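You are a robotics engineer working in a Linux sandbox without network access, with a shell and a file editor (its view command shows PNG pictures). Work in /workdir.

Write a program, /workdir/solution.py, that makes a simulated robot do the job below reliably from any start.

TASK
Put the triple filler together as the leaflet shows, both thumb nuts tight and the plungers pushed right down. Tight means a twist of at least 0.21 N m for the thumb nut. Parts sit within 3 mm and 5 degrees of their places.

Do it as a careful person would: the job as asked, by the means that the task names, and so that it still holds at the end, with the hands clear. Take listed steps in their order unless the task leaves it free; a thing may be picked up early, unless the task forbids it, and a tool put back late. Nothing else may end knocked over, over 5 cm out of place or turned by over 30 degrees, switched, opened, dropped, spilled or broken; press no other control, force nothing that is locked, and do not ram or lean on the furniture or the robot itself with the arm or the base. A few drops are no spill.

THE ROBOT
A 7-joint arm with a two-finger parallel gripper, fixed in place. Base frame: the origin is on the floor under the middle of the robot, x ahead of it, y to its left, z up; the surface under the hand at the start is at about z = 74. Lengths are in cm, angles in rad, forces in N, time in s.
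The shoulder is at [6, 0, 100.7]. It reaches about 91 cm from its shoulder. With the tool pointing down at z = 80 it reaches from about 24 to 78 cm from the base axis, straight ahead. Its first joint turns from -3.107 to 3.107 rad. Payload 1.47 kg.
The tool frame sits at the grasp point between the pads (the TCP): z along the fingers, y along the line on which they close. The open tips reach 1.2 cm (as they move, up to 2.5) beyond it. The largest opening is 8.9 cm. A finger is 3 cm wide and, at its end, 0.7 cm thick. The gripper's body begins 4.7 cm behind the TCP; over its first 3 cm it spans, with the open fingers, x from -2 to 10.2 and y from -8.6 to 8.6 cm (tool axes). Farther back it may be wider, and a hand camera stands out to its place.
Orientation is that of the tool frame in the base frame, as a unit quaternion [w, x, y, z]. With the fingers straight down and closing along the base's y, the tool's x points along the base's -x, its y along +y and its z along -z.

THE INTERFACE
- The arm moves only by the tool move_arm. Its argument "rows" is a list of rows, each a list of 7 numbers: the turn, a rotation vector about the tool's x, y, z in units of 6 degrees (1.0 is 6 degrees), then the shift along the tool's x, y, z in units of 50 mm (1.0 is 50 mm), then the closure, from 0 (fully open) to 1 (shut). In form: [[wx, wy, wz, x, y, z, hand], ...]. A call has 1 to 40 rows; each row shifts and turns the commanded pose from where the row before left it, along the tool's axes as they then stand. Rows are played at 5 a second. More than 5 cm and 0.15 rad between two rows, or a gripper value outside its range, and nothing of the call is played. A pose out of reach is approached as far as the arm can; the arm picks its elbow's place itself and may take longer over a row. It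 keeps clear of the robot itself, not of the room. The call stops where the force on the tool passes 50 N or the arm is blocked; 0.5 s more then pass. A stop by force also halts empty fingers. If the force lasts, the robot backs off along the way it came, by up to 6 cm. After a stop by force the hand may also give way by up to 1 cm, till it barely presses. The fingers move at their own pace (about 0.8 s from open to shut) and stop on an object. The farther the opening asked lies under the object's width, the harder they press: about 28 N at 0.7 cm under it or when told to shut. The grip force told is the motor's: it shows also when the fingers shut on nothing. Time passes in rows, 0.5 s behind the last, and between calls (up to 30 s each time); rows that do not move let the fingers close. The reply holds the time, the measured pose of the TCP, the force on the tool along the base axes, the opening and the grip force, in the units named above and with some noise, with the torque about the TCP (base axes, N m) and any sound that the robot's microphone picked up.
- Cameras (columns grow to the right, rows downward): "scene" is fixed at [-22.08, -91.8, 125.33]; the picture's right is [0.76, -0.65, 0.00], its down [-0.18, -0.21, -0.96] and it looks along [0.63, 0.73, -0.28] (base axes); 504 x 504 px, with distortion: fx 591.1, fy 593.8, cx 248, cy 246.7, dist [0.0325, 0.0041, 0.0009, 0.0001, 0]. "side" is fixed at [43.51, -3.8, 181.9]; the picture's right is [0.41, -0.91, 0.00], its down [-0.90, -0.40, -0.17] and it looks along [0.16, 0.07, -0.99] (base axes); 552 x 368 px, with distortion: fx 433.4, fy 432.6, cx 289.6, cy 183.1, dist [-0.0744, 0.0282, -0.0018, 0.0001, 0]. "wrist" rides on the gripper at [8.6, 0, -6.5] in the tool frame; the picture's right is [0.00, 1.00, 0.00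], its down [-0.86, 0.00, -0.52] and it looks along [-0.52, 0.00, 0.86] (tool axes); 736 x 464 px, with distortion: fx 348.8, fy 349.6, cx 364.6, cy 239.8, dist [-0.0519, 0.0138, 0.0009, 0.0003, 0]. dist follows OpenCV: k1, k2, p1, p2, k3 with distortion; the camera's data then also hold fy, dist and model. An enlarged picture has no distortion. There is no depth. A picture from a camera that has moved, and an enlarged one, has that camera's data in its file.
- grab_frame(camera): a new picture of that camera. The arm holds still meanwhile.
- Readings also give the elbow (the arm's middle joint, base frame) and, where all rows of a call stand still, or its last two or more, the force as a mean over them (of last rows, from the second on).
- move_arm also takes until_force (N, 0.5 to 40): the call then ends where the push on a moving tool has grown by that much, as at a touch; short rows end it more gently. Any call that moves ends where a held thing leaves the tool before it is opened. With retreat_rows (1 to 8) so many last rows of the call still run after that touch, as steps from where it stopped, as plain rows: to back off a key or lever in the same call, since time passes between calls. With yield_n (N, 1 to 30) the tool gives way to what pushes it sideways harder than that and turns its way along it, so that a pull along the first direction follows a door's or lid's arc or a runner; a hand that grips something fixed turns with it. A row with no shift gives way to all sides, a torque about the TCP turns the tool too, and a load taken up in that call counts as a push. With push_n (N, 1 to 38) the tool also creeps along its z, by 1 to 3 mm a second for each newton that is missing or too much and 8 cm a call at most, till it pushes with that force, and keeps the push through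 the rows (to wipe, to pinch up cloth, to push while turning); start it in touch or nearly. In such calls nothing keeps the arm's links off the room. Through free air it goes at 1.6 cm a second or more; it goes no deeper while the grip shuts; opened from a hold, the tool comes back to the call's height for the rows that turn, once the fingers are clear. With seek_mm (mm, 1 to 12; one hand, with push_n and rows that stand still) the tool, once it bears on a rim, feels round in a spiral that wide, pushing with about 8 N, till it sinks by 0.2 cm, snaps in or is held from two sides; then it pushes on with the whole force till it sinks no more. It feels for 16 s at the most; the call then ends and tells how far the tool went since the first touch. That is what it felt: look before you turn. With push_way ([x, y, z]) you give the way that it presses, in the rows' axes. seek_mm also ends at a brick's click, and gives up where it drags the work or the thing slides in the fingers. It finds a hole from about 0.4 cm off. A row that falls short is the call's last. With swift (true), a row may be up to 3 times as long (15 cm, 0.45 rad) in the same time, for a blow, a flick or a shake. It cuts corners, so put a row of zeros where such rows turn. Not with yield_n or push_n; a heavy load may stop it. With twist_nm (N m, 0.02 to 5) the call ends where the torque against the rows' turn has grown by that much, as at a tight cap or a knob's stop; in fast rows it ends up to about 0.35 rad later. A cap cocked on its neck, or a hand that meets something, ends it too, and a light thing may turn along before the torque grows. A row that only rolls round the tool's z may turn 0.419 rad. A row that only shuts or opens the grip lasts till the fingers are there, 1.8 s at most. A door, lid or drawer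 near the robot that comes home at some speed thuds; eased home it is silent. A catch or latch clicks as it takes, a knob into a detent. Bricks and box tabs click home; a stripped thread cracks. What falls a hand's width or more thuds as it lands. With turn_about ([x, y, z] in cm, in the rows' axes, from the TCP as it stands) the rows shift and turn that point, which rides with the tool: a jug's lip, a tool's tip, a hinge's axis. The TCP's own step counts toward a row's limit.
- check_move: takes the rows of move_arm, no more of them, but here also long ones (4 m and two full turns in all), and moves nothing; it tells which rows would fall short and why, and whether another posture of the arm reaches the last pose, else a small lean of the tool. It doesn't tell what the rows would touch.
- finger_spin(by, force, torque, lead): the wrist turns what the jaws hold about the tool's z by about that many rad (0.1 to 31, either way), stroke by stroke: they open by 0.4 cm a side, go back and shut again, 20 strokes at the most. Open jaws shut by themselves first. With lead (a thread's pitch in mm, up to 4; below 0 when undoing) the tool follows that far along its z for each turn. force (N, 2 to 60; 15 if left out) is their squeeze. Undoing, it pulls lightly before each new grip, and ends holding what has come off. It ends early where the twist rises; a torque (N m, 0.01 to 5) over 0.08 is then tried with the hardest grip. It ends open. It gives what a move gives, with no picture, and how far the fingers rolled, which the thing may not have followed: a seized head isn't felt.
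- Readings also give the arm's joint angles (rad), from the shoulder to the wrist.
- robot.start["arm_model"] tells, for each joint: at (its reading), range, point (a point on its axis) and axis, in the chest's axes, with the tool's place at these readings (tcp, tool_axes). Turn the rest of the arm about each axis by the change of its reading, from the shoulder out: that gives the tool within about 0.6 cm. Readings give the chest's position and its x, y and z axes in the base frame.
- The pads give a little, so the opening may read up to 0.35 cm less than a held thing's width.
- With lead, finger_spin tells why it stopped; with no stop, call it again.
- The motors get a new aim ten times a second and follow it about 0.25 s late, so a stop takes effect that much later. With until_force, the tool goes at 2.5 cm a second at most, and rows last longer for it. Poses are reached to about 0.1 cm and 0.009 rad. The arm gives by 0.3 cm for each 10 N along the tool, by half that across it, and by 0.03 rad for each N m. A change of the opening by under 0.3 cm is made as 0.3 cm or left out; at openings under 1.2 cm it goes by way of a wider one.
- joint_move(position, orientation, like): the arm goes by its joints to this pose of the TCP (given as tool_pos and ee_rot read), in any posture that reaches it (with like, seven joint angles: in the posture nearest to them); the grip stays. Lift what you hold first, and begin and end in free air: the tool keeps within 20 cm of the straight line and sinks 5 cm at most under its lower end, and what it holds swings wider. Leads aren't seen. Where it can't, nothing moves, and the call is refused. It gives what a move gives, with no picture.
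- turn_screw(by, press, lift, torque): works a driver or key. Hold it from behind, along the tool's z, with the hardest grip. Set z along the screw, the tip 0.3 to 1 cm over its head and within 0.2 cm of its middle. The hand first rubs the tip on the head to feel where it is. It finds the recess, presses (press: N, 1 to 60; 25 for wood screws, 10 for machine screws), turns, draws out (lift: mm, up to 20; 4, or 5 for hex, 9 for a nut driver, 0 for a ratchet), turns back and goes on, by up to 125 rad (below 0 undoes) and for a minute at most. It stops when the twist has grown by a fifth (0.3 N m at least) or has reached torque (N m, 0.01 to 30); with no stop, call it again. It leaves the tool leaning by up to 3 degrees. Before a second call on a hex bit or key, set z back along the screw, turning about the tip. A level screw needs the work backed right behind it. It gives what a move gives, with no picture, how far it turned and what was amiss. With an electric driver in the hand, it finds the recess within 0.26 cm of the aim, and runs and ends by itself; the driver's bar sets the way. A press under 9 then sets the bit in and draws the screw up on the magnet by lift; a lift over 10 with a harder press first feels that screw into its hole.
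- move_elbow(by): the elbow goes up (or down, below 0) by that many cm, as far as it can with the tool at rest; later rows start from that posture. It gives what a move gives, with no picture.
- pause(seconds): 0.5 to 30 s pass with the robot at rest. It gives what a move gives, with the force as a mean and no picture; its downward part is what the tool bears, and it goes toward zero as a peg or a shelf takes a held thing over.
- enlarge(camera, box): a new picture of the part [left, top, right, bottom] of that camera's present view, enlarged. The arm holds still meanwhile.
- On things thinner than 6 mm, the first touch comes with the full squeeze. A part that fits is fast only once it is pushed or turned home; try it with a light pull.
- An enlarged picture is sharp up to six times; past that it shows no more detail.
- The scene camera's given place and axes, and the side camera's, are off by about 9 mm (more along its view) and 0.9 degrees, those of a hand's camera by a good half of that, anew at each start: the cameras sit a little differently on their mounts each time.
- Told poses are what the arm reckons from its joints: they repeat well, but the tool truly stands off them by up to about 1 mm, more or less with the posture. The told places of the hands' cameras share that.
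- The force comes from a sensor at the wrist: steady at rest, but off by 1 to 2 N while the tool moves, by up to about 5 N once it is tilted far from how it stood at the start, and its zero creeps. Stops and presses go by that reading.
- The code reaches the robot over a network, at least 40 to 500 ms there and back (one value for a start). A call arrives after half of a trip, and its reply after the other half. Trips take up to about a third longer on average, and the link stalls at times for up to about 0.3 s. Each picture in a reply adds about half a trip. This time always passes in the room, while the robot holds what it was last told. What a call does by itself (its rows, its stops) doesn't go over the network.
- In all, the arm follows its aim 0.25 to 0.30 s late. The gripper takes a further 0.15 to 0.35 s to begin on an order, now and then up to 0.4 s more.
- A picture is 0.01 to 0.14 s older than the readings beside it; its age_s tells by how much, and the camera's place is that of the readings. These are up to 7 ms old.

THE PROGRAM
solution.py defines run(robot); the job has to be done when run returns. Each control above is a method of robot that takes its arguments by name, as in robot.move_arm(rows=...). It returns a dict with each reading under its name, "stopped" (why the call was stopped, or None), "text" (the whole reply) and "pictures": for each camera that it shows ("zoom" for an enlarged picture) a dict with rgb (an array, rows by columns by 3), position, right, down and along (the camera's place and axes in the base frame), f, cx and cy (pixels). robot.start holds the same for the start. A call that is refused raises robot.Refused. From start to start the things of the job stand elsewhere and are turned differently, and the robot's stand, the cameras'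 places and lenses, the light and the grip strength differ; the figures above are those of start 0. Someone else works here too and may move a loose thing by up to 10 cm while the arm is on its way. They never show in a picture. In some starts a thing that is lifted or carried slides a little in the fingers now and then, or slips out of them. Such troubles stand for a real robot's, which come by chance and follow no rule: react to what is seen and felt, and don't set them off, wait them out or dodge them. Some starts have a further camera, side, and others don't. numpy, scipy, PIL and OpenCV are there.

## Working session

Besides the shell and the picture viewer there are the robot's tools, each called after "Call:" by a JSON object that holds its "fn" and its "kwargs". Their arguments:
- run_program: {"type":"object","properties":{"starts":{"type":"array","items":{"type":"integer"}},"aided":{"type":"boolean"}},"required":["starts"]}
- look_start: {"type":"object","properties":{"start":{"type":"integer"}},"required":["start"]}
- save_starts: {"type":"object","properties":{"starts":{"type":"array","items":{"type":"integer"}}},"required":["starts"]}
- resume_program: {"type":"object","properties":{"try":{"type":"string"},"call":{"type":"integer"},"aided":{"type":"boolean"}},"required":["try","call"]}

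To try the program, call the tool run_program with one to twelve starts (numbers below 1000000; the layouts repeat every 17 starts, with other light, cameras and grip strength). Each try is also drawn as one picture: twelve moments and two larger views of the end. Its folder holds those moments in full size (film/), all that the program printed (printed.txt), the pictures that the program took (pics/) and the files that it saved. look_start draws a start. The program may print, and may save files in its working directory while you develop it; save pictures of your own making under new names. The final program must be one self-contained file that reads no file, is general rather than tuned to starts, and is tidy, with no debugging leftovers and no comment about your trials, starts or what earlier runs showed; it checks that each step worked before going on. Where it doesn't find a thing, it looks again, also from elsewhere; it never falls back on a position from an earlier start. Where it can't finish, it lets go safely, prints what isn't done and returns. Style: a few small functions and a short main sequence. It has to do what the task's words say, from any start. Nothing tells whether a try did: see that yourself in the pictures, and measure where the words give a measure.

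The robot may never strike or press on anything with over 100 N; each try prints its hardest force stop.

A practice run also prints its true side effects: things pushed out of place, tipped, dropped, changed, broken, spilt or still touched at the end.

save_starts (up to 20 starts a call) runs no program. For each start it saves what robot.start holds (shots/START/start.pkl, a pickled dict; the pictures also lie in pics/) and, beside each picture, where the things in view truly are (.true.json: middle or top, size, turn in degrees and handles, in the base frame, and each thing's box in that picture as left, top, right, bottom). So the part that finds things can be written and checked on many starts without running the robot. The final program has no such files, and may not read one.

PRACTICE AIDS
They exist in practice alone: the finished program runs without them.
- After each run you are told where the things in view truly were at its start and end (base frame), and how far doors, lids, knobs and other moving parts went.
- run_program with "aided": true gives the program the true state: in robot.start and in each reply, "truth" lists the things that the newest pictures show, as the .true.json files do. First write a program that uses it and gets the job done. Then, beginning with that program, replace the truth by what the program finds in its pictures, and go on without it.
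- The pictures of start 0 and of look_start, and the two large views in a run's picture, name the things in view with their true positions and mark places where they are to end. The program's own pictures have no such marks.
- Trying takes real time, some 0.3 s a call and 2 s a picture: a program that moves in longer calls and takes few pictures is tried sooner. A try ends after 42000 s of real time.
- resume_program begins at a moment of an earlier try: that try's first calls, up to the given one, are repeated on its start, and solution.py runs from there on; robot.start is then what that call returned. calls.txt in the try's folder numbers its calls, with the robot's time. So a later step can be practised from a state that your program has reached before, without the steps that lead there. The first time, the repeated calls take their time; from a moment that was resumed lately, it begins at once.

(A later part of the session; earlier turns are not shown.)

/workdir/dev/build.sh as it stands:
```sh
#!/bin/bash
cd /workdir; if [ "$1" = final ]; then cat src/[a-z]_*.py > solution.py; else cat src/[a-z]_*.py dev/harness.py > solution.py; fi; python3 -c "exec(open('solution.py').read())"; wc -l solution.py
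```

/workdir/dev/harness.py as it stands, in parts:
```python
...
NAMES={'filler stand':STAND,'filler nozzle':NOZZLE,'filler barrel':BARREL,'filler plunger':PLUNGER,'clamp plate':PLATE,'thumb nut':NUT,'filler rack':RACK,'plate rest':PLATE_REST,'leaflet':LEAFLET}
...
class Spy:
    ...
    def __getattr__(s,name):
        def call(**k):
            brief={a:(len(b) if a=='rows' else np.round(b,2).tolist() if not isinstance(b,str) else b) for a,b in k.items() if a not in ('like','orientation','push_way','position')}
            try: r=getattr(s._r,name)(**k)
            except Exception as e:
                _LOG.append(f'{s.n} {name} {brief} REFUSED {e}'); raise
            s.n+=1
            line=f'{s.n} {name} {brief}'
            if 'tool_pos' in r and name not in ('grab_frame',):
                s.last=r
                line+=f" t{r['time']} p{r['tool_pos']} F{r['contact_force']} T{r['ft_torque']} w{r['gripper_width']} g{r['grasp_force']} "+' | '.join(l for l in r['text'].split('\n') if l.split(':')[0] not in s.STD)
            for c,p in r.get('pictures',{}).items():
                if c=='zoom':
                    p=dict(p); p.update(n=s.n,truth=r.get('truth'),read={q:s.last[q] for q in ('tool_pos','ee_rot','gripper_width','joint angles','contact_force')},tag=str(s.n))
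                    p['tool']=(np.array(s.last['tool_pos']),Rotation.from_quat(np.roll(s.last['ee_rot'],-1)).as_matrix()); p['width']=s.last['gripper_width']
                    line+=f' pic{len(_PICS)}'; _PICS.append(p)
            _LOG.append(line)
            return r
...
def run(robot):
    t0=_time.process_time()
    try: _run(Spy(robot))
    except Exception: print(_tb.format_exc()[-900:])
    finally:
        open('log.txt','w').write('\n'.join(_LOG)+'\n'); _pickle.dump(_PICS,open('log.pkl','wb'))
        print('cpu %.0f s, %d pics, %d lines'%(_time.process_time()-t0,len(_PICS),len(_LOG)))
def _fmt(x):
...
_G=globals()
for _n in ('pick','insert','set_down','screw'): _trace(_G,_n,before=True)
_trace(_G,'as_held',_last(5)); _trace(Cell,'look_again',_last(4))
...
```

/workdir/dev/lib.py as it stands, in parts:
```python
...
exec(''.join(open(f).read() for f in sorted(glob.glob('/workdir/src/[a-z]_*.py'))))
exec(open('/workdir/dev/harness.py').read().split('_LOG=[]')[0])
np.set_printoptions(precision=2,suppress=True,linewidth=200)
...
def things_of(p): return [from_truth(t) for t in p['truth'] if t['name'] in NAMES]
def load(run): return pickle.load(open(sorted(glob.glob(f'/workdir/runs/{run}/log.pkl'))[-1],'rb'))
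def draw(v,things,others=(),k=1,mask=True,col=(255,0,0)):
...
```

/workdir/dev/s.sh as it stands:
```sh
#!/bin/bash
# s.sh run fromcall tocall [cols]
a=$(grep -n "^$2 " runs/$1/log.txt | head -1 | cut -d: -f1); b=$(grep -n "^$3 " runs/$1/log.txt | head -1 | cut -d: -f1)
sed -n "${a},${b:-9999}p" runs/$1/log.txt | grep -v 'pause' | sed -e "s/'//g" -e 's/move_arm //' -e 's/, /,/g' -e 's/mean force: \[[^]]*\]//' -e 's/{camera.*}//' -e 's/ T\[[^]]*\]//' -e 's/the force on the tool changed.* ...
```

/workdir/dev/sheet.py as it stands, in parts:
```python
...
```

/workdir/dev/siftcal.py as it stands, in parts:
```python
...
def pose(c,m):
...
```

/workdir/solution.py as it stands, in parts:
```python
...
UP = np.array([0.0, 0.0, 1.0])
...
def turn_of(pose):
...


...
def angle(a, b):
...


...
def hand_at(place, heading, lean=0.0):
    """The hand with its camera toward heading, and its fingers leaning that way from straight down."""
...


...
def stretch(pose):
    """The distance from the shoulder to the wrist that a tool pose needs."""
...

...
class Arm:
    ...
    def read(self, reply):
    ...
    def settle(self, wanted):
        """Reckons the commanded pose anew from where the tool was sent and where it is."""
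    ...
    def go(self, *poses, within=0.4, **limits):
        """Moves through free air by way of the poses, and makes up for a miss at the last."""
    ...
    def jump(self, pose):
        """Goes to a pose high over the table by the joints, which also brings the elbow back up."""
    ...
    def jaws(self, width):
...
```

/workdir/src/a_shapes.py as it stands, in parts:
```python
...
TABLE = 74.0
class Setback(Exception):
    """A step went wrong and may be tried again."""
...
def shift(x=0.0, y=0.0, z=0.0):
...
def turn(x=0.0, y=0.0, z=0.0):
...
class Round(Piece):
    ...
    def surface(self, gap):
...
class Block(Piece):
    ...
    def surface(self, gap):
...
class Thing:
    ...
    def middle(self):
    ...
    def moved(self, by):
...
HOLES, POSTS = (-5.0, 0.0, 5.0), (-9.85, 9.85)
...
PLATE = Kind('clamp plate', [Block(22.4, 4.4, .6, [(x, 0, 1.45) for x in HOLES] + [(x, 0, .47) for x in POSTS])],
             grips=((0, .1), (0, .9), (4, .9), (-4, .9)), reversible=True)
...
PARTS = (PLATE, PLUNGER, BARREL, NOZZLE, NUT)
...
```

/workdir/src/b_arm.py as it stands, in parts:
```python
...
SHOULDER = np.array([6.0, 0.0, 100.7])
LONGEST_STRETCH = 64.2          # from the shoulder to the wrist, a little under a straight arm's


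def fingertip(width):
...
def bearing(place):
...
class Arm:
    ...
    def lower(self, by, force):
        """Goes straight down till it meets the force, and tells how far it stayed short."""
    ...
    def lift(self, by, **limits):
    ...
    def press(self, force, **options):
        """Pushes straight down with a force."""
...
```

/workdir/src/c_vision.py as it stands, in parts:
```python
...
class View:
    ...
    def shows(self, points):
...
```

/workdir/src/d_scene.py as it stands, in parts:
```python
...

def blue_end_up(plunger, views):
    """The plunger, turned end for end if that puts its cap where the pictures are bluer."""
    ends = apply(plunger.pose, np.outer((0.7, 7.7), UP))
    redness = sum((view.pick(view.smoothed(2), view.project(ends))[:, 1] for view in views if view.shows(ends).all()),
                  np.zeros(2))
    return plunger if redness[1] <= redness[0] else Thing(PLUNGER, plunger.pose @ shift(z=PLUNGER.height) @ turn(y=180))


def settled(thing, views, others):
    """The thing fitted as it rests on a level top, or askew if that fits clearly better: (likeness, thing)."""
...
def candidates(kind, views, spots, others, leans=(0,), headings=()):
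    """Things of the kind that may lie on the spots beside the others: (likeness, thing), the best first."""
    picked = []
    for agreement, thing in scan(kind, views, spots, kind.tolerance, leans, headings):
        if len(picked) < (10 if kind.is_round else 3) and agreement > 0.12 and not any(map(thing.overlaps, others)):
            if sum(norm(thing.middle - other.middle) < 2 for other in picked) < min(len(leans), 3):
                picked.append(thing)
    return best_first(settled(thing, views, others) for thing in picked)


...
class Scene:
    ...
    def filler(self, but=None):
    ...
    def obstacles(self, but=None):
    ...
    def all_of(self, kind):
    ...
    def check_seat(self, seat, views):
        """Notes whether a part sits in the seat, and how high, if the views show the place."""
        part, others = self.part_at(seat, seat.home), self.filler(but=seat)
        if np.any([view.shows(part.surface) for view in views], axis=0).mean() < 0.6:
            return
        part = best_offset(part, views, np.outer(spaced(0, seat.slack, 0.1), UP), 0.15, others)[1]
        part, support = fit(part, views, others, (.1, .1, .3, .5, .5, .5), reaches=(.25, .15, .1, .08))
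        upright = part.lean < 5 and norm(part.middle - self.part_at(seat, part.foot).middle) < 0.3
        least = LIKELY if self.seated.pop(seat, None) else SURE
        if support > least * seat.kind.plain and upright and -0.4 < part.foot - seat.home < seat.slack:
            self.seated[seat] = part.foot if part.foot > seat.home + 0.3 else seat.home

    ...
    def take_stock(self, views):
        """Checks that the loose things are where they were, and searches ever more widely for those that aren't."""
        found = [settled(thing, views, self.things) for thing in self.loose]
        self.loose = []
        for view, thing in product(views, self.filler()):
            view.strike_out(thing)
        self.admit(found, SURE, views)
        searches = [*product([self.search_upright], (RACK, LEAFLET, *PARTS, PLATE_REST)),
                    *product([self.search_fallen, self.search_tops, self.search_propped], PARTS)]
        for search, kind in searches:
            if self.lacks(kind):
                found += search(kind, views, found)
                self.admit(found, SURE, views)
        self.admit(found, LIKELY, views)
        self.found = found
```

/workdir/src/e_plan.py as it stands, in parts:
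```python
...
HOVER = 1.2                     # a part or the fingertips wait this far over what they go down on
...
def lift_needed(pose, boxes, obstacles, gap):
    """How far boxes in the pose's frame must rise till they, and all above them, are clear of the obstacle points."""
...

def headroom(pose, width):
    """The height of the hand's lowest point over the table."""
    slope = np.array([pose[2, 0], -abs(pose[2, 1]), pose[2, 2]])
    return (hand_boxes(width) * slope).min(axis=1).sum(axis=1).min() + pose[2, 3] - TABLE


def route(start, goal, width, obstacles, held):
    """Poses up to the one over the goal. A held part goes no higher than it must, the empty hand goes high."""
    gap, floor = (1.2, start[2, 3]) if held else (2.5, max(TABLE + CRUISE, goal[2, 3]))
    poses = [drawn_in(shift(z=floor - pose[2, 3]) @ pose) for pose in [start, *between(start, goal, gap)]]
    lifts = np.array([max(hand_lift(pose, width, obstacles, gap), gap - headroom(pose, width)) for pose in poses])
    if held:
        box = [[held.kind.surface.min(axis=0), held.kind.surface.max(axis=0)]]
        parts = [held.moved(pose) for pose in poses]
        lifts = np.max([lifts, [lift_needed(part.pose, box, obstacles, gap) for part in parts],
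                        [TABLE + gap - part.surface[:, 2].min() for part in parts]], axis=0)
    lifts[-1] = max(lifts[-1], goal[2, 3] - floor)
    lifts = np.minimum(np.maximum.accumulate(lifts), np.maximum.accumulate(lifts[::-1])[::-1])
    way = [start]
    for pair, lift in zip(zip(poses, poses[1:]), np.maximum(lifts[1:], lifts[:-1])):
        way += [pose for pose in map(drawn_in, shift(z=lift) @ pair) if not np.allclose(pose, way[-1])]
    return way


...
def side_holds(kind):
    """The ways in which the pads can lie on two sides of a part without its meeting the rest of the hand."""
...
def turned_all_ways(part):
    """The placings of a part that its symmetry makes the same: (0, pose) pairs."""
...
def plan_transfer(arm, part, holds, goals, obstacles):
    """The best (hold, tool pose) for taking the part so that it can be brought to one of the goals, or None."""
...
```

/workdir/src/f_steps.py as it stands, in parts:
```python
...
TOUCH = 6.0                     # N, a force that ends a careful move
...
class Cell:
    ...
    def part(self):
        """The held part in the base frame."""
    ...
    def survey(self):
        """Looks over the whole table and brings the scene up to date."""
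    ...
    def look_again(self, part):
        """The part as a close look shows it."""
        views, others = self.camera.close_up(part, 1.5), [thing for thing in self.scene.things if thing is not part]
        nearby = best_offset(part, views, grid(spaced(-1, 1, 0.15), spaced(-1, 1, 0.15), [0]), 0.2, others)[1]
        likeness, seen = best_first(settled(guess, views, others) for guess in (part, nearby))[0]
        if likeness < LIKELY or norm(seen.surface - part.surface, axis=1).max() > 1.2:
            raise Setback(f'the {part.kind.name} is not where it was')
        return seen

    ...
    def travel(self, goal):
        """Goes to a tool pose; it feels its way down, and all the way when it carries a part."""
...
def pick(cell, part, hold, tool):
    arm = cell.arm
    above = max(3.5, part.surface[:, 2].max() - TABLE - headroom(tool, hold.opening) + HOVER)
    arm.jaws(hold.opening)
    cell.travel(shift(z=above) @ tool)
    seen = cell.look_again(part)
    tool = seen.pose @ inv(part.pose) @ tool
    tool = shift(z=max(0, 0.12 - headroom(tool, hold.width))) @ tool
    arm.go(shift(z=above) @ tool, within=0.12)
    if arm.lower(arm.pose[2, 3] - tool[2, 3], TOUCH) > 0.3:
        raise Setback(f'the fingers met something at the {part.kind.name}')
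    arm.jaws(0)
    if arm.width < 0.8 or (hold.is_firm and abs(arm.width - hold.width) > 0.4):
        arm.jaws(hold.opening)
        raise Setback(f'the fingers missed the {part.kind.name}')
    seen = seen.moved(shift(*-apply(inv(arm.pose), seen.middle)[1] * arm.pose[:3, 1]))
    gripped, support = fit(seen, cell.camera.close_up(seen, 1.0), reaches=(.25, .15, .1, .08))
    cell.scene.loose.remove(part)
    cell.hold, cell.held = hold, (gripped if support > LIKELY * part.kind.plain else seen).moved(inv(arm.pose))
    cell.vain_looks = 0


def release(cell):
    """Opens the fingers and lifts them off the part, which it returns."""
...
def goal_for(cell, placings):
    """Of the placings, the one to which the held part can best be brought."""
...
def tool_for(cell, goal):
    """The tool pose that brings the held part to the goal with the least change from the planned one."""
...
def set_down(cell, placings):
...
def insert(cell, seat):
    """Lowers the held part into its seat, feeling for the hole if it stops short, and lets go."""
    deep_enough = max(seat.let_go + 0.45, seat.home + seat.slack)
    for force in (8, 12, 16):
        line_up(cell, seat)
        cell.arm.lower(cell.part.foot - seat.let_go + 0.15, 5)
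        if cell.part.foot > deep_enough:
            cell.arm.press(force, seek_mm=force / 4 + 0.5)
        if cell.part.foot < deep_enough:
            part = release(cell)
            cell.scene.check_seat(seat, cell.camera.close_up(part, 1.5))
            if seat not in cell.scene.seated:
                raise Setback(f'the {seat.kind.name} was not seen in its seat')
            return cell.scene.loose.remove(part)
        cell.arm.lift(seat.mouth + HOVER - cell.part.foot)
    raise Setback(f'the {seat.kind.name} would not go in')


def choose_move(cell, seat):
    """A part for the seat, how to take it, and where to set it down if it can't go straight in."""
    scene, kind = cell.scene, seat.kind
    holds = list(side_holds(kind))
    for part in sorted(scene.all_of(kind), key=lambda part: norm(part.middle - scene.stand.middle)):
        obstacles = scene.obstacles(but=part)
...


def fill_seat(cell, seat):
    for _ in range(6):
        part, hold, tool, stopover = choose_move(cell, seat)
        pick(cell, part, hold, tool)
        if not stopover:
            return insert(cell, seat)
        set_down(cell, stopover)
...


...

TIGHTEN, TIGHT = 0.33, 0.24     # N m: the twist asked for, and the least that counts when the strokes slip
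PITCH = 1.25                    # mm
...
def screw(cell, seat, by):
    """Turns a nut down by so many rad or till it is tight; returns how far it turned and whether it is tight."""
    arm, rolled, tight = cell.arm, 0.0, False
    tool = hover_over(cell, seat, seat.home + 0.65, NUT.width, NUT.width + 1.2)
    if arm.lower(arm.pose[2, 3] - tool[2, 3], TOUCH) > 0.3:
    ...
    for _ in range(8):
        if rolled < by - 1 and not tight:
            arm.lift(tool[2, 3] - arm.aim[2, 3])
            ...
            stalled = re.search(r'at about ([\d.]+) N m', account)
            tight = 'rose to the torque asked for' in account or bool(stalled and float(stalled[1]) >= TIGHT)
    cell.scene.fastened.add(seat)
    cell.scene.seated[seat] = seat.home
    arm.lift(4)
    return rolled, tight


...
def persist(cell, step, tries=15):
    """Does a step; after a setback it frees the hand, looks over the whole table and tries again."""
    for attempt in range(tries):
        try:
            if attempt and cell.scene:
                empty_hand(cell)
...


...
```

```bash
cd /workdir && ls -la runs/013_start7/log.pkl; ls runs/014_start11/pics | sed -n 1,12p; cat runs/014_start11/pics/$(ls runs/014_start11/pics | grep zoom.json | head -1); cat src/[a-b]_*.py > solution.py; cat >> solution.py <<'E'
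import resource
def run(robot):
    print(resource.getrlimit(resource.RLIMIT_AS),resource.getrlimit(resource.RLIMIT_CPU),resource.getrlimit(resource.RLIMIT_FSIZE),resource.getrlimit(resource.RLIMIT_DATA))
    arm=Arm(robot); arm.jaws(4)
    b=-27
    def P(r,z,lean): return hand_at((6+r*np.cos(np.radians(b)),r*np.sin(np.radians(b)),z),b,lean)
    arm.jump(P(70,105,50))
    arm.go(P(85,95,57),P(85,82,57))
    for r in (86.5,87.5,88,88.5,89,89.5,90,91):
        p=P(r,82,57)
        steps=[inv(arm.aim)@p]
        rows=[np.r_[turn_of(s)/6,s[:3,3]/5,arm.closure].tolist() for s in steps]
        rep=robot.move_arm(rows=rows); arm.read(rep); arm.settle(p)
        print(r,'%.2f'%stretch(p),'-> r %.2f z %.2f lean %.1f st %.2f'%(norm(arm.pose[:2,3]-(6,0)),arm.pose[2,3],angle(arm.pose[:3,2],-UP),stretch(arm.pose)),rep['joint angles'],rep['stopped'],rep['contact_force'])
    print(arm.model['range'])
E
```

```text
-rw-r--r-- 1 agent agent 318445841 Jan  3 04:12 runs/013_start7/log.pkl
000_scene.json
000_scene.png
000_side.json
000_side.png
000_wrist.json
000_wrist.png
004_zoom.json
004_zoom.png
007_zoom.json
007_zoom.png
011_zoom.json
011_zoom.png
{"position": [51.97, -26.07, 120.0], "right": [-0.0005, -1.0, -0.0063], "down": [-0.993, 0.0013, -0.1182], "along": [0.1182, 0.0062, -0.993], "f": 330.2, "cx": 364.9, "cy": 238.9, "age_s": 0.026}
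```

Call:
{"fn": "run_program", "kwargs": {"starts": [11], "aided": true}}

```text
start 11: the program ran to its end; ended at 15 s after 11 calls; force stops 0; side effects: none; picture: runs/015_start11/film.png
truly, at the start (base frame, cm): filler stand middle [63.5, 0.0, 81.1], turned -90.0 degrees; filler nozzle middle [81.7, 32.3, 76.0], turned -59.0 degrees; filler barrel middle [41.5, -25.6, 77.0], turned 82.0 degrees; filler plunger middle [54.1, 30.2, 78.2], turned -96.0 degrees; filler nozzle middle [42.3, 11.8, 76.0], turned 125.0 degrees; filler barrel middle [58.7, -25.6, 77.0], turned -174.0 degrees; filler plunger middle [57.1, 23.7, 78.2], turned 66.0 degrees; filler nozzle middle [65.5, 15.8, 76.0], turned -2.0 degrees; filler barrel middle [55.3, -17.3, 77.0], turned 108.0 degrees; filler plunger middle [70.0, 21.0, 78.8], turned -90.0 degrees; clamp plate middle [74.3, -27.6, 75.9], turned -97.0 degrees; thumb nut middle [78.4, 1.1, 74.7], turned 6.0 degrees; thumb nut middle [76.0, -4.4, 74.7], turned -159.0 degrees
truly, at the end (base frame, cm): filler stand middle [63.5, 0.0, 81.1], turned -90.0 degrees; filler nozzle middle [81.7, 32.3, 76.0], turned -59.0 degrees; filler barrel middle [41.5, -25.6, 77.0], turned 82.0 degrees; filler plunger middle [54.1, 30.2, 78.2], turned -96.0 degrees; filler nozzle middle [42.3, 11.8, 76.0], turned 125.0 degrees; filler barrel middle [58.7, -25.6, 77.0], turned -174.0 degrees; filler plunger middle [57.1, 23.7, 78.2], turned 66.0 degrees; filler nozzle middle [65.5, 15.8, 76.0], turned -2.0 degrees; filler barrel middle [55.3, -17.3, 77.0], turned 108.0 degrees; filler plunger middle [70.0, 21.0, 78.8], turned -90.0 degrees; clamp plate middle [74.3, -27.6, 75.9], turned -97.0 degrees; thumb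 nut middle [78.4, 1.1, 74.7], turned 6.0 degrees; thumb nut middle [76.0, -4.4, 74.7], turned -159.0 degrees; plate rest middle [74.3, -27.6, 74.8], turned -97.0 degrees; custard powder tub middle [97.5, -60.0, 79.5], turned -90.0 degrees
(-1, -1) (-1, -1) (-1, -1) (-1, -1)
86.5 62.73 -> r 86.52 z 82.02 lean 56.9 st 62.75 [-0.468, 1.3, -0.005, 0.915, 0.021, -0.066, -0.012] None [1.3, 1.8, 0.5]
87.5 63.71 -> r 87.46 z 81.99 lean 56.9 st 63.68 [-0.466, 1.368, -0.009, 0.784, 0.021, -0.003, -0.009] None [1.3, 1.7, 0.6]
88 64.21 -> r 88.05 z 82.01 lean 56.8 st 64.26 [-0.475, 1.424, 0.012, 0.677, 0.014, 0.049, -0.026] None [0.9, 2.1, 0.4]
88.5 64.70 -> r 88.47 z 82.02 lean 57.1 st 64.66 [-0.471, 1.489, 0.003, 0.56, 0.012, 0.093, -0.021] None [0.9, 2.0, 0.8]
89 65.19 -> r 88.70 z 82.05 lean 57.1 st 64.88 [-0.471, 1.581, 0.005, 0.389, 0.005, 0.173, -0.016] None [1.1, 1.5, 0.7]
89.5 65.68 -> r 88.66 z 81.96 lean 57.1 st 64.86 [-0.471, 1.581, 0.005, 0.391, 0.005, 0.171, -0.016] None [1.3, 1.7, 0.6]
90 66.17 -> r 88.69 z 82.05 lean 57.3 st 64.87 [-0.471, 1.59, 0.002, 0.372, 0.012, 0.182, -0.019] None [1.3, 1.9, 0.7]
91 67.16 -> r 88.69 z 82.02 lean 57.2 st 64.87 [-0.471, 1.59, 0.002, 0.372, 0.012, 0.182, -0.019] None [1.0, 2.1, 0.4]
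[[-3.05433  3.05433]
 [-2.02458  2.05949]
 [-3.05433  3.05433]
 [-0.05236  3.15905]
 [-3.05433  3.05433]
 [-1.65806  3.10669]
 [-3.05433  3.05433]]
```

```bash
cd /workdir && export OMP_NUM_THREADS=1 && ls shots | tr '\n' ' '; cat > dev/t23.py <<'E'
from lib import *
rng=np.random.default_rng(0); tot=[]
for s in range(17):
    th={}
    for f in glob.glob(f'shots/{s}/**/*.true.json',recursive=True):
        j=json.load(open(f)); j=j['things'] if isinstance(j,dict) and 'things' in j else j
        for t in j:
            if t['name'] in NAMES and NAMES[t['name']] in PARTS: th[tuple(t['centre'])]=t['name']
    o=[];P=[]
    for c,n in th.items():
        a=rng.uniform(0,6.283,2000); d=rng.uniform(5,10.5,2000)
        r=np.hypot(c[0]-6+d*np.cos(a),c[1]+d*np.sin(a)); p=(r>89.2).mean(); P.append(p)
        if p>0: o.append('%s r%.0f p%.2f'%(n[-6:],np.hypot(c[0]-6,c[1]),p))
    print(s,len(th),o); tot.append(sum(P)/12)
print(np.mean(tot))
E
python3 dev/t23.py; for r in 012_start1 013_start2 013_start6 013_start7 014_start2 014_start8 014_start9 014_start11; do echo $r; grep '^#' runs/$r/log.txt | grep -v 'check_seat\|find_stand\|as_held' | grep -m1 -B2 -A2 '!!!' | sed -e 's/, /,/g' -e 's/take_stock   ->/STOCK;/' | awk '/STOCK/{n=split($0,a,";"); print a[n-1] a[n]; next} {print}' | grep -v '!!! pick\|>>> insert' | cut -c1-100; done
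```

```text
0 1 10 11 12 13 14 15 16 2 3 4 5 6 7 8 9 0 12 []
1 12 ['nozzle r85 p0.35', 'nozzle r80 p0.05']
2 12 ['nozzle r85 p0.33']
3 12 []
4 12 []
5 12 ['nozzle r80 p0.02']
6 12 ['nozzle r80 p0.03']
7 12 []
8 12 ['barrel r86 p0.40']
9 12 ['barrel r81 p0.05']
10 12 ['nozzle r80 p0.05', 'nozzle r80 p0.04']
11 12 ['nozzle r82 p0.14']
12 12 []
13 12 ['nozzle r82 p0.10']
14 12 ['nozzle r83 p0.17', 'barrel r86 p0.39']
15 12 []
16 12 []
0.010306372549019609
012_start1
# look_again  nozzle[78.54,34.68,76.05] l0.0 h0.0 -> nozzle[78.61,34.62,76.05] l0.0 h0.0 fits 1.31 1
# !!! insert the stand is not where it was 
# >>> set_down  
 rest 71,-19,0.0 l0 q1.00 zzle 79,44,0.0 l0 q0.73 LACKS 
013_start2
# >>> pick  nozzle[48.49,13.08,76.05] l0.0 h0.0 hold(c0.0 l0) [48.5,13.1,78.2,-0.0,-0.0,-7.2]
# !!! look_again the nozzle is not where it was fits 1.10 0.08 0.09
 rest 70,-24,0.0 l0 q1.00 zzle 40,19,0.4 l62 q0.84 LACKS 
013_start6
# >>> pick  mb nut[74.7,2.25,74.75] l0.0 h0.0 hold(c0.0 l0) [74.7,2.2,76.8,-0.0,-0.0,6.1]
# !!! look_again the thumb nut is not where it was fits 0.12 0.11
 nger 59,41,0.0 l0 q0.96  nut 81,4,0.0 l0 q1.14 LACKS 
013_start7
  nut 75,-5,0.1 l0 q0.99 rest 67,-27,0.0 l0 q1.00 LACKS 
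# >>> pick  nozzle[48.95,7.74,76.05] l0.0 h0.0 hold(c0.8 l0) [49.8,7.8,78.4,-0.0,-0.0,-5.0]
# !!! look_again the nozzle is not where it was fits 0.06 0.07
 rest 67,-27,0.0 l0 q1.00 zzle 48,13,0.4 l62 q0.72 LACKS 
014_start2
# >>> pick  mb nut[72.81,18.96,74.75] l0.0 h0.0 hold(c0.0 l0) [72.8,19.0,76.8,-0.0,-0.0,-1.6]
# !!! look_again the thumb nut is not where it was fits 0.83 1.37 0.11 0.11
 nger 61,45,0.0 l0 q0.90  nut 75,25,0.0 l0 q1.13 LACKS 
014_start8
# look_again  mb nut[71.94,-1.08,74.75] l0.0 h0.0 -> mb nut[71.93,-1.09,74.75] l0.0 h0.0 fits 1.31 1
# !!! insert the thumb nut was not seen in its seat 
 nger 71,5,0.0 l0 q1.06 flet 92,-11,0.1 l29 q1.00 LACKS 
# >>> pick  mb nut[72.48,-18.08,74.75] l0.0 h0.0 hold(c0.0 l0) [72.5,-18.1,76.8,-0.0,0.0,-0.6]
014_start9
# >>> pick  nozzle[58.91,21.83,76.05] l0.0 h0.0 hold(c0.0 l0) [58.9,21.8,78.2,-0.0,-0.0,4.4]
# !!! look_again the nozzle is not where it was fits 0.73 1.28 0.06 0.07
 rest 68,-41,0.0 l0 q1.00 zzle 59,31,2.9 l117 q0.85 LACKS 
014_start11
# >>> pick  nozzle[81.52,32.2,76.05] l0.0 h0.0 hold(c1.4 l30) [81.4,32.2,78.6,12.2,-27.4,0.9]
# !!! look_again the nozzle is not where it was fits 0.66 1.22 0.05 0.07
 flet 92,5,0.1 l29 q0.84 zzle 91,30,4.1 l180 q0.95 LACKS 
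```

```bash
cd /workdir && n=$(grep -B8 '!!! insert' runs/014_start8/log.txt | grep -v '^#' | head -1 | cut -d' ' -f1); dev/s.sh 014_start8 $((n-24)) $((n+7)) 260; grep -h 'seek' runs/014*/log.txt | sed -e "s/'//g" -e 's/, /,/g' | cut -c1-240;  grep -h 'finger_spin.*stopped' runs/01[34]*/log.txt | sed 's/.*fingers rolled//' | sort -k8 | cut -c1-110 | awk '{print $2,$5,$(NF-2)}' | tr '\n' ';'
```

```text
184 enlarge  pic51
# as_held  plate[62.2,-10.01,89.54] l0.0 h85.1 [62.3,-9.5,91.6,-20.0,1.8,-85.3]  -> 1.30  plate[62.2,-10.01,89.54] l0.0 h85.1 fits 1.31 1.31 1.30 1.31 1.31
185 {3,uf6.0} t436.9 p[54.33,-8.79,91.55] F[0.4,0.2,-0.2] w4.4 g27.5 
186 {9,uf5} t438.6 p[54.32,-8.76,90.28] F[-0.3,0.3,-0.1] w4.4 g27.6 stopped in row 5: touch
187 {8,push_n: 8,seek_mm: 2.5} t441.9 p[54.3,-8.74,88.22] F[-0.2,0.6,0.4] w4.4 g27.9  | the tool went since the first touch: [-0.04,0.05,-1.82] | stopped in row 8: it sank and bears again,or is held from two sides; the commanded pose is now the measured one
188 {1} t443.5 p[54.31,-8.74,88.22] F[0.1,0.3,0.2] w5.92 g0.1 
189 {7} t445.6 p[54.28,-8.77,92.21] F[0.1,0.3,0.0] w5.92 g0.0 
191 enlarge  pic52
# check_seat  seat( plate 0)  ->  11.9 foot 11.95 off 0.04 lean 0.5 fits 1.36
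# >>> pick  mb nut[71.94,-1.08,74.75] l0.0 h0.0 hold(c0.0 l0) [71.9,-1.1,76.8,-0.0,0.0,-44.6]
192 {1} t451.1 p[54.28,-8.78,92.22] F[0.0,0.2,0.2] w4.12 g0.1 
193 {13} t454.4 p[71.93,-1.19,94.93] F[0.4,0.0,-0.1] w4.12 g0.0 
194 {5,uf6.0} t460.9 p[71.91,-1.06,80.27] F[-0.2,0.4,0.3] w4.12 g0.1 
196 enlarge  pic53
# look_again  mb nut[71.94,-1.08,74.75] l0.0 h0.0 -> mb nut[71.93,-1.09,74.75] l0.0 h0.0 fits 1.31 1.37 1.31 1.37
197 {1} t463.1 p[71.92,-1.08,80.3] F[0.2,0.3,0.1] w4.12 g0.1 
198 {9,uf6.0} t465.5 p[71.91,-1.03,76.85] F[0.3,0.2,0.4] w4.12 g0.1 
199 {1} t466.9 p[71.94,-1.03,76.86] F[-0.1,0.5,0.2] w2.6 g28.0 
201 enlarge  pic54
# >>> insert  seat(mb nut -9.85)
202 {38,uf6.0} t486.4 p[53.38,-19.21,92.25] F[0.1,0.6,-0.4] w2.6 g28.2 
204 enlarge  pic55
# find_stand    -> 1.11 stand[54.21,-9.27,81.05] l0.0 h85.0 fits 1.11
206 enlarge  pic56
# as_held mb nut[53.36,-19.18,90.13] l0.2 h-3.2 [53.4,-19.2,92.2,0.0,0.1,1.7]  -> 1.22 mb nut[53.36,-19.18,90.13] l0.2 h-3.2 fits 1.24 0.61 0.86 0.85 0.45
207 {1,uf6.0} t490.1 p[53.38,-19.03,92.24] F[0.1,0.3,-0.3] w2.6 g28.3 
208 {6,uf5} t491.9 p[53.36,-19.04,90.85] F[0.1,0.3,-0.2] w2.6 g27.9 stopped in row 6: touch
209 {8,push_n: 8,seek_mm: 2.5} t509.5 p[52.89,-19.08,90.03] F[8.3,3.7,4.3] w2.6 g27.5  | the tool went since the first touch: [-0.44,-0.03,-0.04]
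210 {1} t511.1 p[52.89,-19.08,90.03] F[0.2,0.2,0.5] w4.2 g0.1 
211 {7} t513.2 p[52.33,-19.37,93.42] F[0.1,0.2,0.3] w4.2 g0.1 
213 enlarge  pic57
# check_seat  seat(mb nut -9.85)  ->  None foot 13.47 off 0.30 lean 0.2 fits 1.44
# !!! insert the thumb nut was not seen in its seat 
214 {6} t516.4 p[52.35,-19.4,101.08] F[0.1,-0.2,0.5] w4.2 g0.2 
190 move_arm {rows: 8,push_n: 8,seek_mm: 2.5} t484.4 p[51.95,-6.52,87.44] F[0.1,-0.5,-1.0] T[0.03,0.01,0.02] w4.35 g27.7 mean force: [-0.27,-0.73,5.05] | the tool went since the first touch: [-0.3,0.17,-2.09] | stopped in row 8: it sank and
242 move_arm {rows: 8,push_n: 8,seek_mm: 2.5} t592.0 p[59.44,-12.85,89.95] F[-3.0,0.4,9.4] T[-0.01,0.02,-0.01] w2.61 g28.5 mean force: [0.35,-0.59,6.99] | the tool went since the first touch: [-0.04,0.0,-0.05]
355 move_arm {rows: 8,push_n: 8,seek_mm: 2.5} t1162.4 p[52.11,-6.51,90.16] F[-4.0,-2.1,9.4] T[0.04,0.22,0.06] w2.55 g28.4 mean force: [-0.17,-0.46,6.1] | the tool went since the first touch: [0.05,0.14,-0.03]
378 move_arm {rows: 8,push_n: 8,seek_mm: 2.5} t1237.1 p[47.85,-3.62,90.09] F[3.3,1.4,7.4] T[0.16,-0.22,0.01] w2.52 g27.8 mean force: [-1.18,-0.48,6.14] | the tool went since the first touch: [-0.25,-0.12,-0.06]
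251 move_arm {rows: 8,push_n: 8,seek_mm: 2.5} t599.0 p[63.77,13.62,90.25] F[2.1,0.3,9.7] T[-0.06,-0.08,0.0] w2.6 g28.2 mean force: [2.0,-0.04,7.12] | the tool went since the first touch: [-0.46,-0.03,-0.19]
320 move_arm {rows: 8,push_n: 8,seek_mm: 2.5} t1079.3 p[64.27,-0.88,90.02] F[-0.2,-3.2,8.6] T[-0.2,-0.02,-0.01] w2.52 g28.3 mean force: [-0.37,-0.44,5.82] | the tool went since the first touch: [-0.19,0.08,-0.11]
187 move_arm {rows: 8,push_n: 8,seek_mm: 2.5} t441.9 p[54.3,-8.74,88.22] F[-0.2,0.6,0.4] T[-0.02,0.02,0.01] w4.4 g27.9 mean force: [-1.08,0.29,2.74] | the tool went since the first touch: [-0.04,0.05,-1.82] | stopped in row 8: it sank and b
209 move_arm {rows: 8,push_n: 8,seek_mm: 2.5} t509.5 p[52.89,-19.08,90.03] F[8.3,3.7,4.3] T[-0.12,-0.16,0.02] w2.6 g27.5 mean force: [0.52,0.49,6.72] | the tool went since the first touch: [-0.44,-0.03,-0.04]
374 move_arm {rows: 8,push_n: 8,seek_mm: 2.5} t1232.0 p[56.57,-14.44,90.13] F[0.1,0.7,0.4] T[-0.1,0.04,0.01] w2.56 g27.6 mean force: [-1.02,0.87,1.78] | the tool went since the first touch: [0.02,0.04,-5.22] | stopped in row 8: it sank and 
3.63 4 0.22;5.061 4 0.22;4.259 4 0.24;3.543 4 0.25;4.538 4 0.25;8.901 5 0.25;3.805 4 0.26;8.901 5 0.26;3.194 4 0.27;0.0 2 torque;0.017 2 torque;0.017 2 torque;0.175 2 torque;0.175 2 torque;0.192 2 torque;0.367 2 torque;0.367 2 torque;0.559 3 torque;0.663 2 torque;0.768 2 torque;0.82 2 torque;1.606 4 torque;10.001 6 torque;10.297 6 torque;10.455 6 torque;2.478 4 torque;4.014 5 torque;4.817 5 torque;4.992 4 torque;5.236 6 torque;5.48 7 torque;5.794 7 torque;9.285 5 torque;9.809 6 torque;9.861 6 torque;9.966 6 torque;9.983 6 torque;
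```

```bash
cd /workdir && export OMP_NUM_THREADS=1 OPENBLAS_NUM_THREADS=1 && python3 - <<'E'
def sub(p,*pairs):
    s=open(p).read()
    for a,b in pairs:
        assert s.count(a)==1,(p,a,s.count(a))
        s=s.replace(a,b)
    open(p,'w').write(s)
open('dev/ed.py','w').write('''def sub(p,*pairs):
    s=open(p).read()
    for a,b in pairs:
        assert s.count(a)==1,(p,a,s.count(a))
        s=s.replace(a,b)
    open(p,'w').write(s)
def cut(p,a,b,new):
    s=open(p).read(); i=s.index(a); j=s.index(b,i) if b else len(s)
    open(p,'w').write(s[:i]+new+s[j:])
''')
sub('src/b_arm.py',("LONGEST_STRETCH = 64.2 ","LONGEST_STRETCH = 64.7 "))
sub('src/d_scene.py',
("def blue_end_up",'''def is_shown(thing, views):
    return np.any([view.shows(thing.surface) for view in views], axis=0).mean() > 0.6


def blue_end_up'''),
("        if np.any([view.shows(part.surface) for view in views], axis=0).mean() < 0.6:\n","        if not is_shown(part, views):\n"),
('''        found = [settled(thing, views, self.things) for thing in self.loose]
        self.loose = []
        for view, thing in product(views, self.filler()):
''','''        found = [settled(thing, views, self.things) for thing in self.loose if is_shown(thing, views)]
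        self.loose = [thing for thing in self.loose if not is_shown(thing, views)]
        for view, thing in product(views, self.things):
'''),
("(10 if kind.is_round else 3)","(10 if kind.is_round else 5)"))
sub('src/f_steps.py',
('''        if cell.part.foot > deep_enough:
            cell.arm.press(force, seek_mm=force / 4 + 0.5)
''','''        if cell.part.foot > deep_enough:
            cell.arm.press(force)
        if cell.part.foot > deep_enough:
            cell.arm.press(force, seek_mm=force / 4 + 0.5)
'''),
('''> 1.2:
            raise Setback(f'the {part.kind.name} is not where''','''> 1.2:
            self.scene.loose.remove(part)
            raise Setback(f'the {part.kind.name} is not where'''),
('''    """Turns a nut down by so many rad or till it is tight; returns how far it turned and whether it is tight."""
    arm, rolled, tight = cell.arm, 0.0, False
''','''    """Turns a nut down by so many rad or till it is tight; returns how far it turned and whether it is tight."""
    arm, rolled, twist = cell.arm, 0.0, 0.0
'''),
("        if rolled < by - 1 and not tight:","        if rolled < by - 1 and twist < TIGHT + 0.045:"),
("            tight = 'rose to the torque asked for' in account or bool(stalled and float(stalled[1]) >= TIGHT)\n",
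 "            twist = max(twist, float(stalled[1]) if stalled else TIGHTEN * ('rose to the torque asked for' in account))\n"),
("    return rolled, tight\n","    return rolled, twist > TIGHT\n"),
("TIGHTEN, TIGHT = 0.33, 0.24     # N m: the twist asked for, and the least that counts when the strokes slip","TIGHT, TIGHTEN = 0.21, 0.33     # N m: the twist that the task calls tight, and the one aimed at"),
('''    for attempt in range(tries):
        try:
            if attempt and''','''    cell.vain_looks = 0
    for attempt in range(tries):
        try:
            if attempt and'''),
('''def choose_move''','''def draw_nearer(cell, part):
    """Lays the far end of the clamp plate on a part that is out of reach and pulls it toward the robot."""
    plate, outward = cell.scene.all_of(PLATE)[0], turn(z=bearing(part.middle))
    on_top = shift(*part.middle[:2], part.surface[:, 2].max()) @ outward
    rakes = [Thing(PLATE, on_top @ shift(-x)) for x in (HOLES[-1], POSTS[-1])]
    for rake in [rake for rake in rakes if not part_lift(rake, cell.scene.obstacles(but=part), 0.5)][:1]:
        plan = plan_transfer(cell.arm, plate, side_holds(PLATE), turned_all_ways(rake), cell.scene.obstacles(but=plate))
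        if plan:
            pick(cell, plate, *plan)
            cell.travel(shift(z=HOVER) @ tool_for(cell, goal_for(cell, turned_all_ways(rake))))
            cell.arm.lower(headroom(cell.arm.pose, PLATE.width) - 0.6, 3)
            cell.arm.go(shift(*-8 * outward[:2, 0], -0.3) @ cell.arm.aim, until_force=2 * TOUCH)
            cell.arm.lift(4)
            set_down(cell, turned_all_ways(plate))
            cell.survey()


def choose_move'''),
('''    for _ in range(6):
        part, hold''','''    for _ in range(6):
        parts = cell.scene.all_of(seat.kind)
        if parts and cell.scene.all_of(PLATE) and all(norm((part.middle - SHOULDER)[:2]) > REACH for part in parts):
            draw_nearer(cell, parts[0])
        part, hold'''),
)
sub('src/b_arm.py',("a straight arm's\n","a straight arm's\nREACH = 88.5                    # from the shoulder's axis to the farthest spot on the table that the pads can hold\n"))
sub('src/e_plan.py',
("def headroom",'''def part_lift(part, obstacles, gap):
    box = [part.kind.surface.min(axis=0), part.kind.surface.max(axis=0)]
    return max(lift_needed(part.pose, [box], obstacles, gap), TABLE + gap - part.surface[:, 2].min())


def headroom'''),
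('''        box = [[held.kind.surface.min(axis=0), held.kind.surface.max(axis=0)]]
        parts = [held.moved(pose) for pose in poses]
        lifts = np.max([lifts, [lift_needed(part.pose, box, obstacles, gap) for part in parts],
                        [TABLE + gap - part.surface[:, 2].min() for part in parts]], axis=0)
''','''        lifts = np.maximum(lifts, [part_lift(held.moved(pose), obstacles, gap) for pose in poses])
'''))
sub('dev/harness.py',
("p=dict(p); p.update","p=dict(p); del p['rgb']; p.update"),
("print('cpu %.0f s, %d pics, %d lines'%(_time.process_time()-t0,len(_PICS),len(_LOG)))","print('cpu %.0f s, %d pics, %d MB'%(_time.process_time()-t0,len(_PICS),__import__('resource').getrusage(0).ru_maxrss/1000))"),
("('pick','insert','set_down','screw')","('pick','insert','set_down','screw','draw_nearer')"))
sub('dev/lib.py',("def load(run): return pickle.load(open(sorted(glob.glob(f'/workdir/runs/{run}/log.pkl'))[-1],'rb'))",
'''class Pic(dict):
    def __missing__(s,k):
        if k=='rgb': return cv2.imread(s['file'])[:,:,::-1].copy()
        raise KeyError(k)
def load(run):
    f=sorted(glob.glob(f'/workdir/runs/{run}/log.pkl'))[-1]; z=pickle.load(open(f,'rb'))
    fs=sorted(glob.glob(f[:-7]+'pics/*_zoom.png'),key=lambda n:int(os.path.basename(n).split('_')[0]))
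    return [Pic(p,file=n) for p,n in zip(z,fs)] if 'rgb' not in z[0] else z'''))
E
dev/build.sh; dev/s.sh 014_start11 80 88; sed -n 80,88p runs/014_start11/calls.txt
```

```text
1566 solution.py
80 {1} t180.2 p[63.45,-0.17,86.79] F[0.1,0.0,-0.2] w5.13 g0.1 
81 {23} t185.6 p[81.31,32.23,95.02] F[0.1,-0.4,-1.0] w5.13 g0.0 
82 {5,uf6.0} t191.4 p[81.37,32.18,82.18] F[0.2,-0.4,-1.1] w5.13 g0.1 
84 enlarge  pic28
# !!! look_again the nozzle is not where it was fits 0.66 1.22 0.05 0.07
# !!! pick the nozzle is not where it was 
85 {13} t195.9 p[79.62,31.41,100.96] F[0.5,-0.6,-0.9] w5.13 g0.1 
88 enlarge  pic29
80 180.2 s move_arm
81 185.6 s move_arm
82 191.4 s move_arm
83 192.4 s pause
84 192.5 s enlarge
85 195.9 s move_arm
86 198.3 s joint_move
87 199.3 s pause
88 199.4 s enlarge
```

Call:
{"fn": "resume_program", "kwargs": {"try": "014_start11", "call": 85, "aided": true}}

```text
start 11: the program ran to its end; ended at 196 s after 0 calls; force stops 0; side effects: none; picture: runs/016_start11/film.png
truly, at the start (base frame, cm): filler stand middle [63.5, 0.0, 81.1], turned -90.0 degrees; filler nozzle middle [81.7, 32.3, 76.0], turned -59.0 degrees; filler barrel middle [41.5, -25.6, 77.0], turned 82.0 degrees; filler plunger middle [54.1, 30.2, 78.2], turned -96.0 degrees; filler nozzle middle [42.3, 11.8, 76.0], turned 125.0 degrees; filler barrel middle [58.7, -25.6, 77.0], turned -174.0 degrees; filler plunger middle [57.1, 23.7, 78.2], turned 66.0 degrees; filler nozzle middle [65.5, 15.8, 76.0], turned -2.0 degrees; filler barrel middle [55.3, -17.3, 77.0], turned 108.0 degrees; filler plunger middle [70.0, 21.0, 78.8], turned -90.0 degrees; clamp plate middle [74.3, -27.6, 75.9], turned -97.0 degrees; thumb nut middle [78.4, 1.1, 74.7], turned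 6.0 degrees; thumb nut middle [76.0, -4.4, 74.7], turned -159.0 degrees
truly, at the end (base frame, cm): filler stand middle [63.5, 0.0, 81.1], turned -90.0 degrees; filler nozzle middle [91.6, 29.8, 76.0], turned -152.0 degrees; filler barrel middle [41.5, -25.6, 77.0], turned 82.0 degrees; filler plunger middle [54.1, 30.2, 78.2], turned -96.0 degrees; filler nozzle middle [63.4, 0.0, 79.0], turned 30.0 degrees; filler barrel middle [58.7, -25.6, 77.0], turned -174.0 degrees; filler plunger middle [57.1, 23.7, 78.2], turned 66.0 degrees; filler nozzle middle [63.5, -5.0, 79.0], turned 17.0 degrees; filler barrel middle [55.3, -17.3, 77.0], turned 108.0 degrees; filler plunger middle [70.0, 21.0, 78.8], turned -90.0 degrees; clamp plate middle [74.3, -27.6, 75.9], turned -97.0 degrees; thumb nut middle [78.4, 1.1, 74.7], turned 6.0 degrees; thumb nut middle [76.0, -4.4, 74.7], turned -159.0 degrees; filler rack middle [66.5, 27.0, 75.7], turned -90.0 degrees; leaflet middle [94.4, 5.2, 87.3], turned -91.0 degrees
Traceback (most recent call last):
  File "solution.py", line 1524, in run
    try: _run(Spy(robot))
         ~~~~^^^^^^^^^^^^
  File "solution.py", line 1480, in run
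    cell = Cell(robot)
  File "solution.py", line 1109, in __init__
    self.camera = Camera(self.arm)
                  ~~~~~~^^^^^^^^^^
  File "solution.py", line 663, in __init__
    picture = arm.robot.start['pictures']['wrist']
              ~~~~~~~~~~~~~~~~~~~~~~~~~~~^^^^^^^^^
KeyError: 'wrist'

cpu 0 s, 0 pics, 84 MB
```

```bash
cd /workdir && sed -i "s/picture = arm.robot.start\['pictures'\]\['wrist'\]/picture = arm.call('grab_frame', camera='wrist')['pictures']['wrist']/" src/c_vision.py && dev/build.sh
```

```text
1566 solution.py
```

Call:
{"fn": "resume_program", "kwargs": {"try": "014_start11", "call": 85, "aided": true}}

```text
start 11: the program ran to its end; ended at 503 s after 290 calls; force stops 0; side effects: none; picture: runs/017_start11/film.png
truly, at the start (base frame, cm): filler stand middle [63.5, 0.0, 81.1], turned -90.0 degrees; filler nozzle middle [81.7, 32.3, 76.0], turned -59.0 degrees; filler barrel middle [41.5, -25.6, 77.0], turned 82.0 degrees; filler plunger middle [54.1, 30.2, 78.2], turned -96.0 degrees; filler nozzle middle [42.3, 11.8, 76.0], turned 125.0 degrees; filler barrel middle [58.7, -25.6, 77.0], turned -174.0 degrees; filler plunger middle [57.1, 23.7, 78.2], turned 66.0 degrees; filler nozzle middle [65.5, 15.8, 76.0], turned -2.0 degrees; filler barrel middle [55.3, -17.3, 77.0], turned 108.0 degrees; filler plunger middle [70.0, 21.0, 78.8], turned -90.0 degrees; clamp plate middle [74.3, -27.6, 75.9], turned -97.0 degrees; thumb nut middle [78.4, 1.1, 74.7], turned 6.0 degrees; thumb nut middle [76.0, -4.4, 74.7], turned -159.0 degrees
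truly, at the end (base frame, cm): filler stand middle [63.5, 0.0, 81.1], turned -90.0 degrees; filler nozzle middle [91.6, 29.8, 76.0], turned -152.0 degrees; filler barrel middle [41.5, -25.6, 77.0], turned 82.0 degrees; filler plunger middle [54.1, 30.2, 78.2], turned -96.0 degrees; filler nozzle middle [63.4, 0.0, 79.0], turned 30.0 degrees; filler barrel middle [58.7, -25.6, 77.0], turned -174.0 degrees; filler plunger middle [57.1, 23.7, 78.2], turned 66.0 degrees; filler nozzle middle [63.5, -5.0, 79.0], turned 17.0 degrees; filler barrel middle [55.3, -17.3, 77.0], turned 108.0 degrees; filler plunger middle [70.0, 21.0, 78.8], turned -90.0 degrees; clamp plate middle [74.3, -27.6, 75.9], turned -97.0 degrees; thumb nut middle [78.4, 1.1, 74.7], turned 6.0 degrees; thumb nut middle [76.0, -4.4, 74.7], turned -159.0 degrees
Setback: no nozzle was found that the hand can take
Setback: no nozzle was found that the hand can take
Setback: no nozzle was found that the hand can take
Setback: no nozzle was found that the hand can take
Setback: no nozzle was found that the hand can take
Setback: no nozzle was found that the hand can take
Setback: no nozzle was found that the hand can take
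Setback: no nozzle was found that the hand can take
Setback: no nozzle was found that the hand can take
Setback: no nozzle was found that the hand can take
Setback: no nozzle was found that the hand can take
Setback: no nozzle was found that the hand can take
Setback: no nozzle was found that the hand can take
Setback: no nozzle was found that the hand can take
Setback: no nozzle was found that the hand can take
Not done: hanging the nozzles in the stand, setting the barrels on, laying the clamp plate on, screwing the thumb nuts tight, pushing the plungers in
cpu 138 s, 186 pics, 612 MB
```

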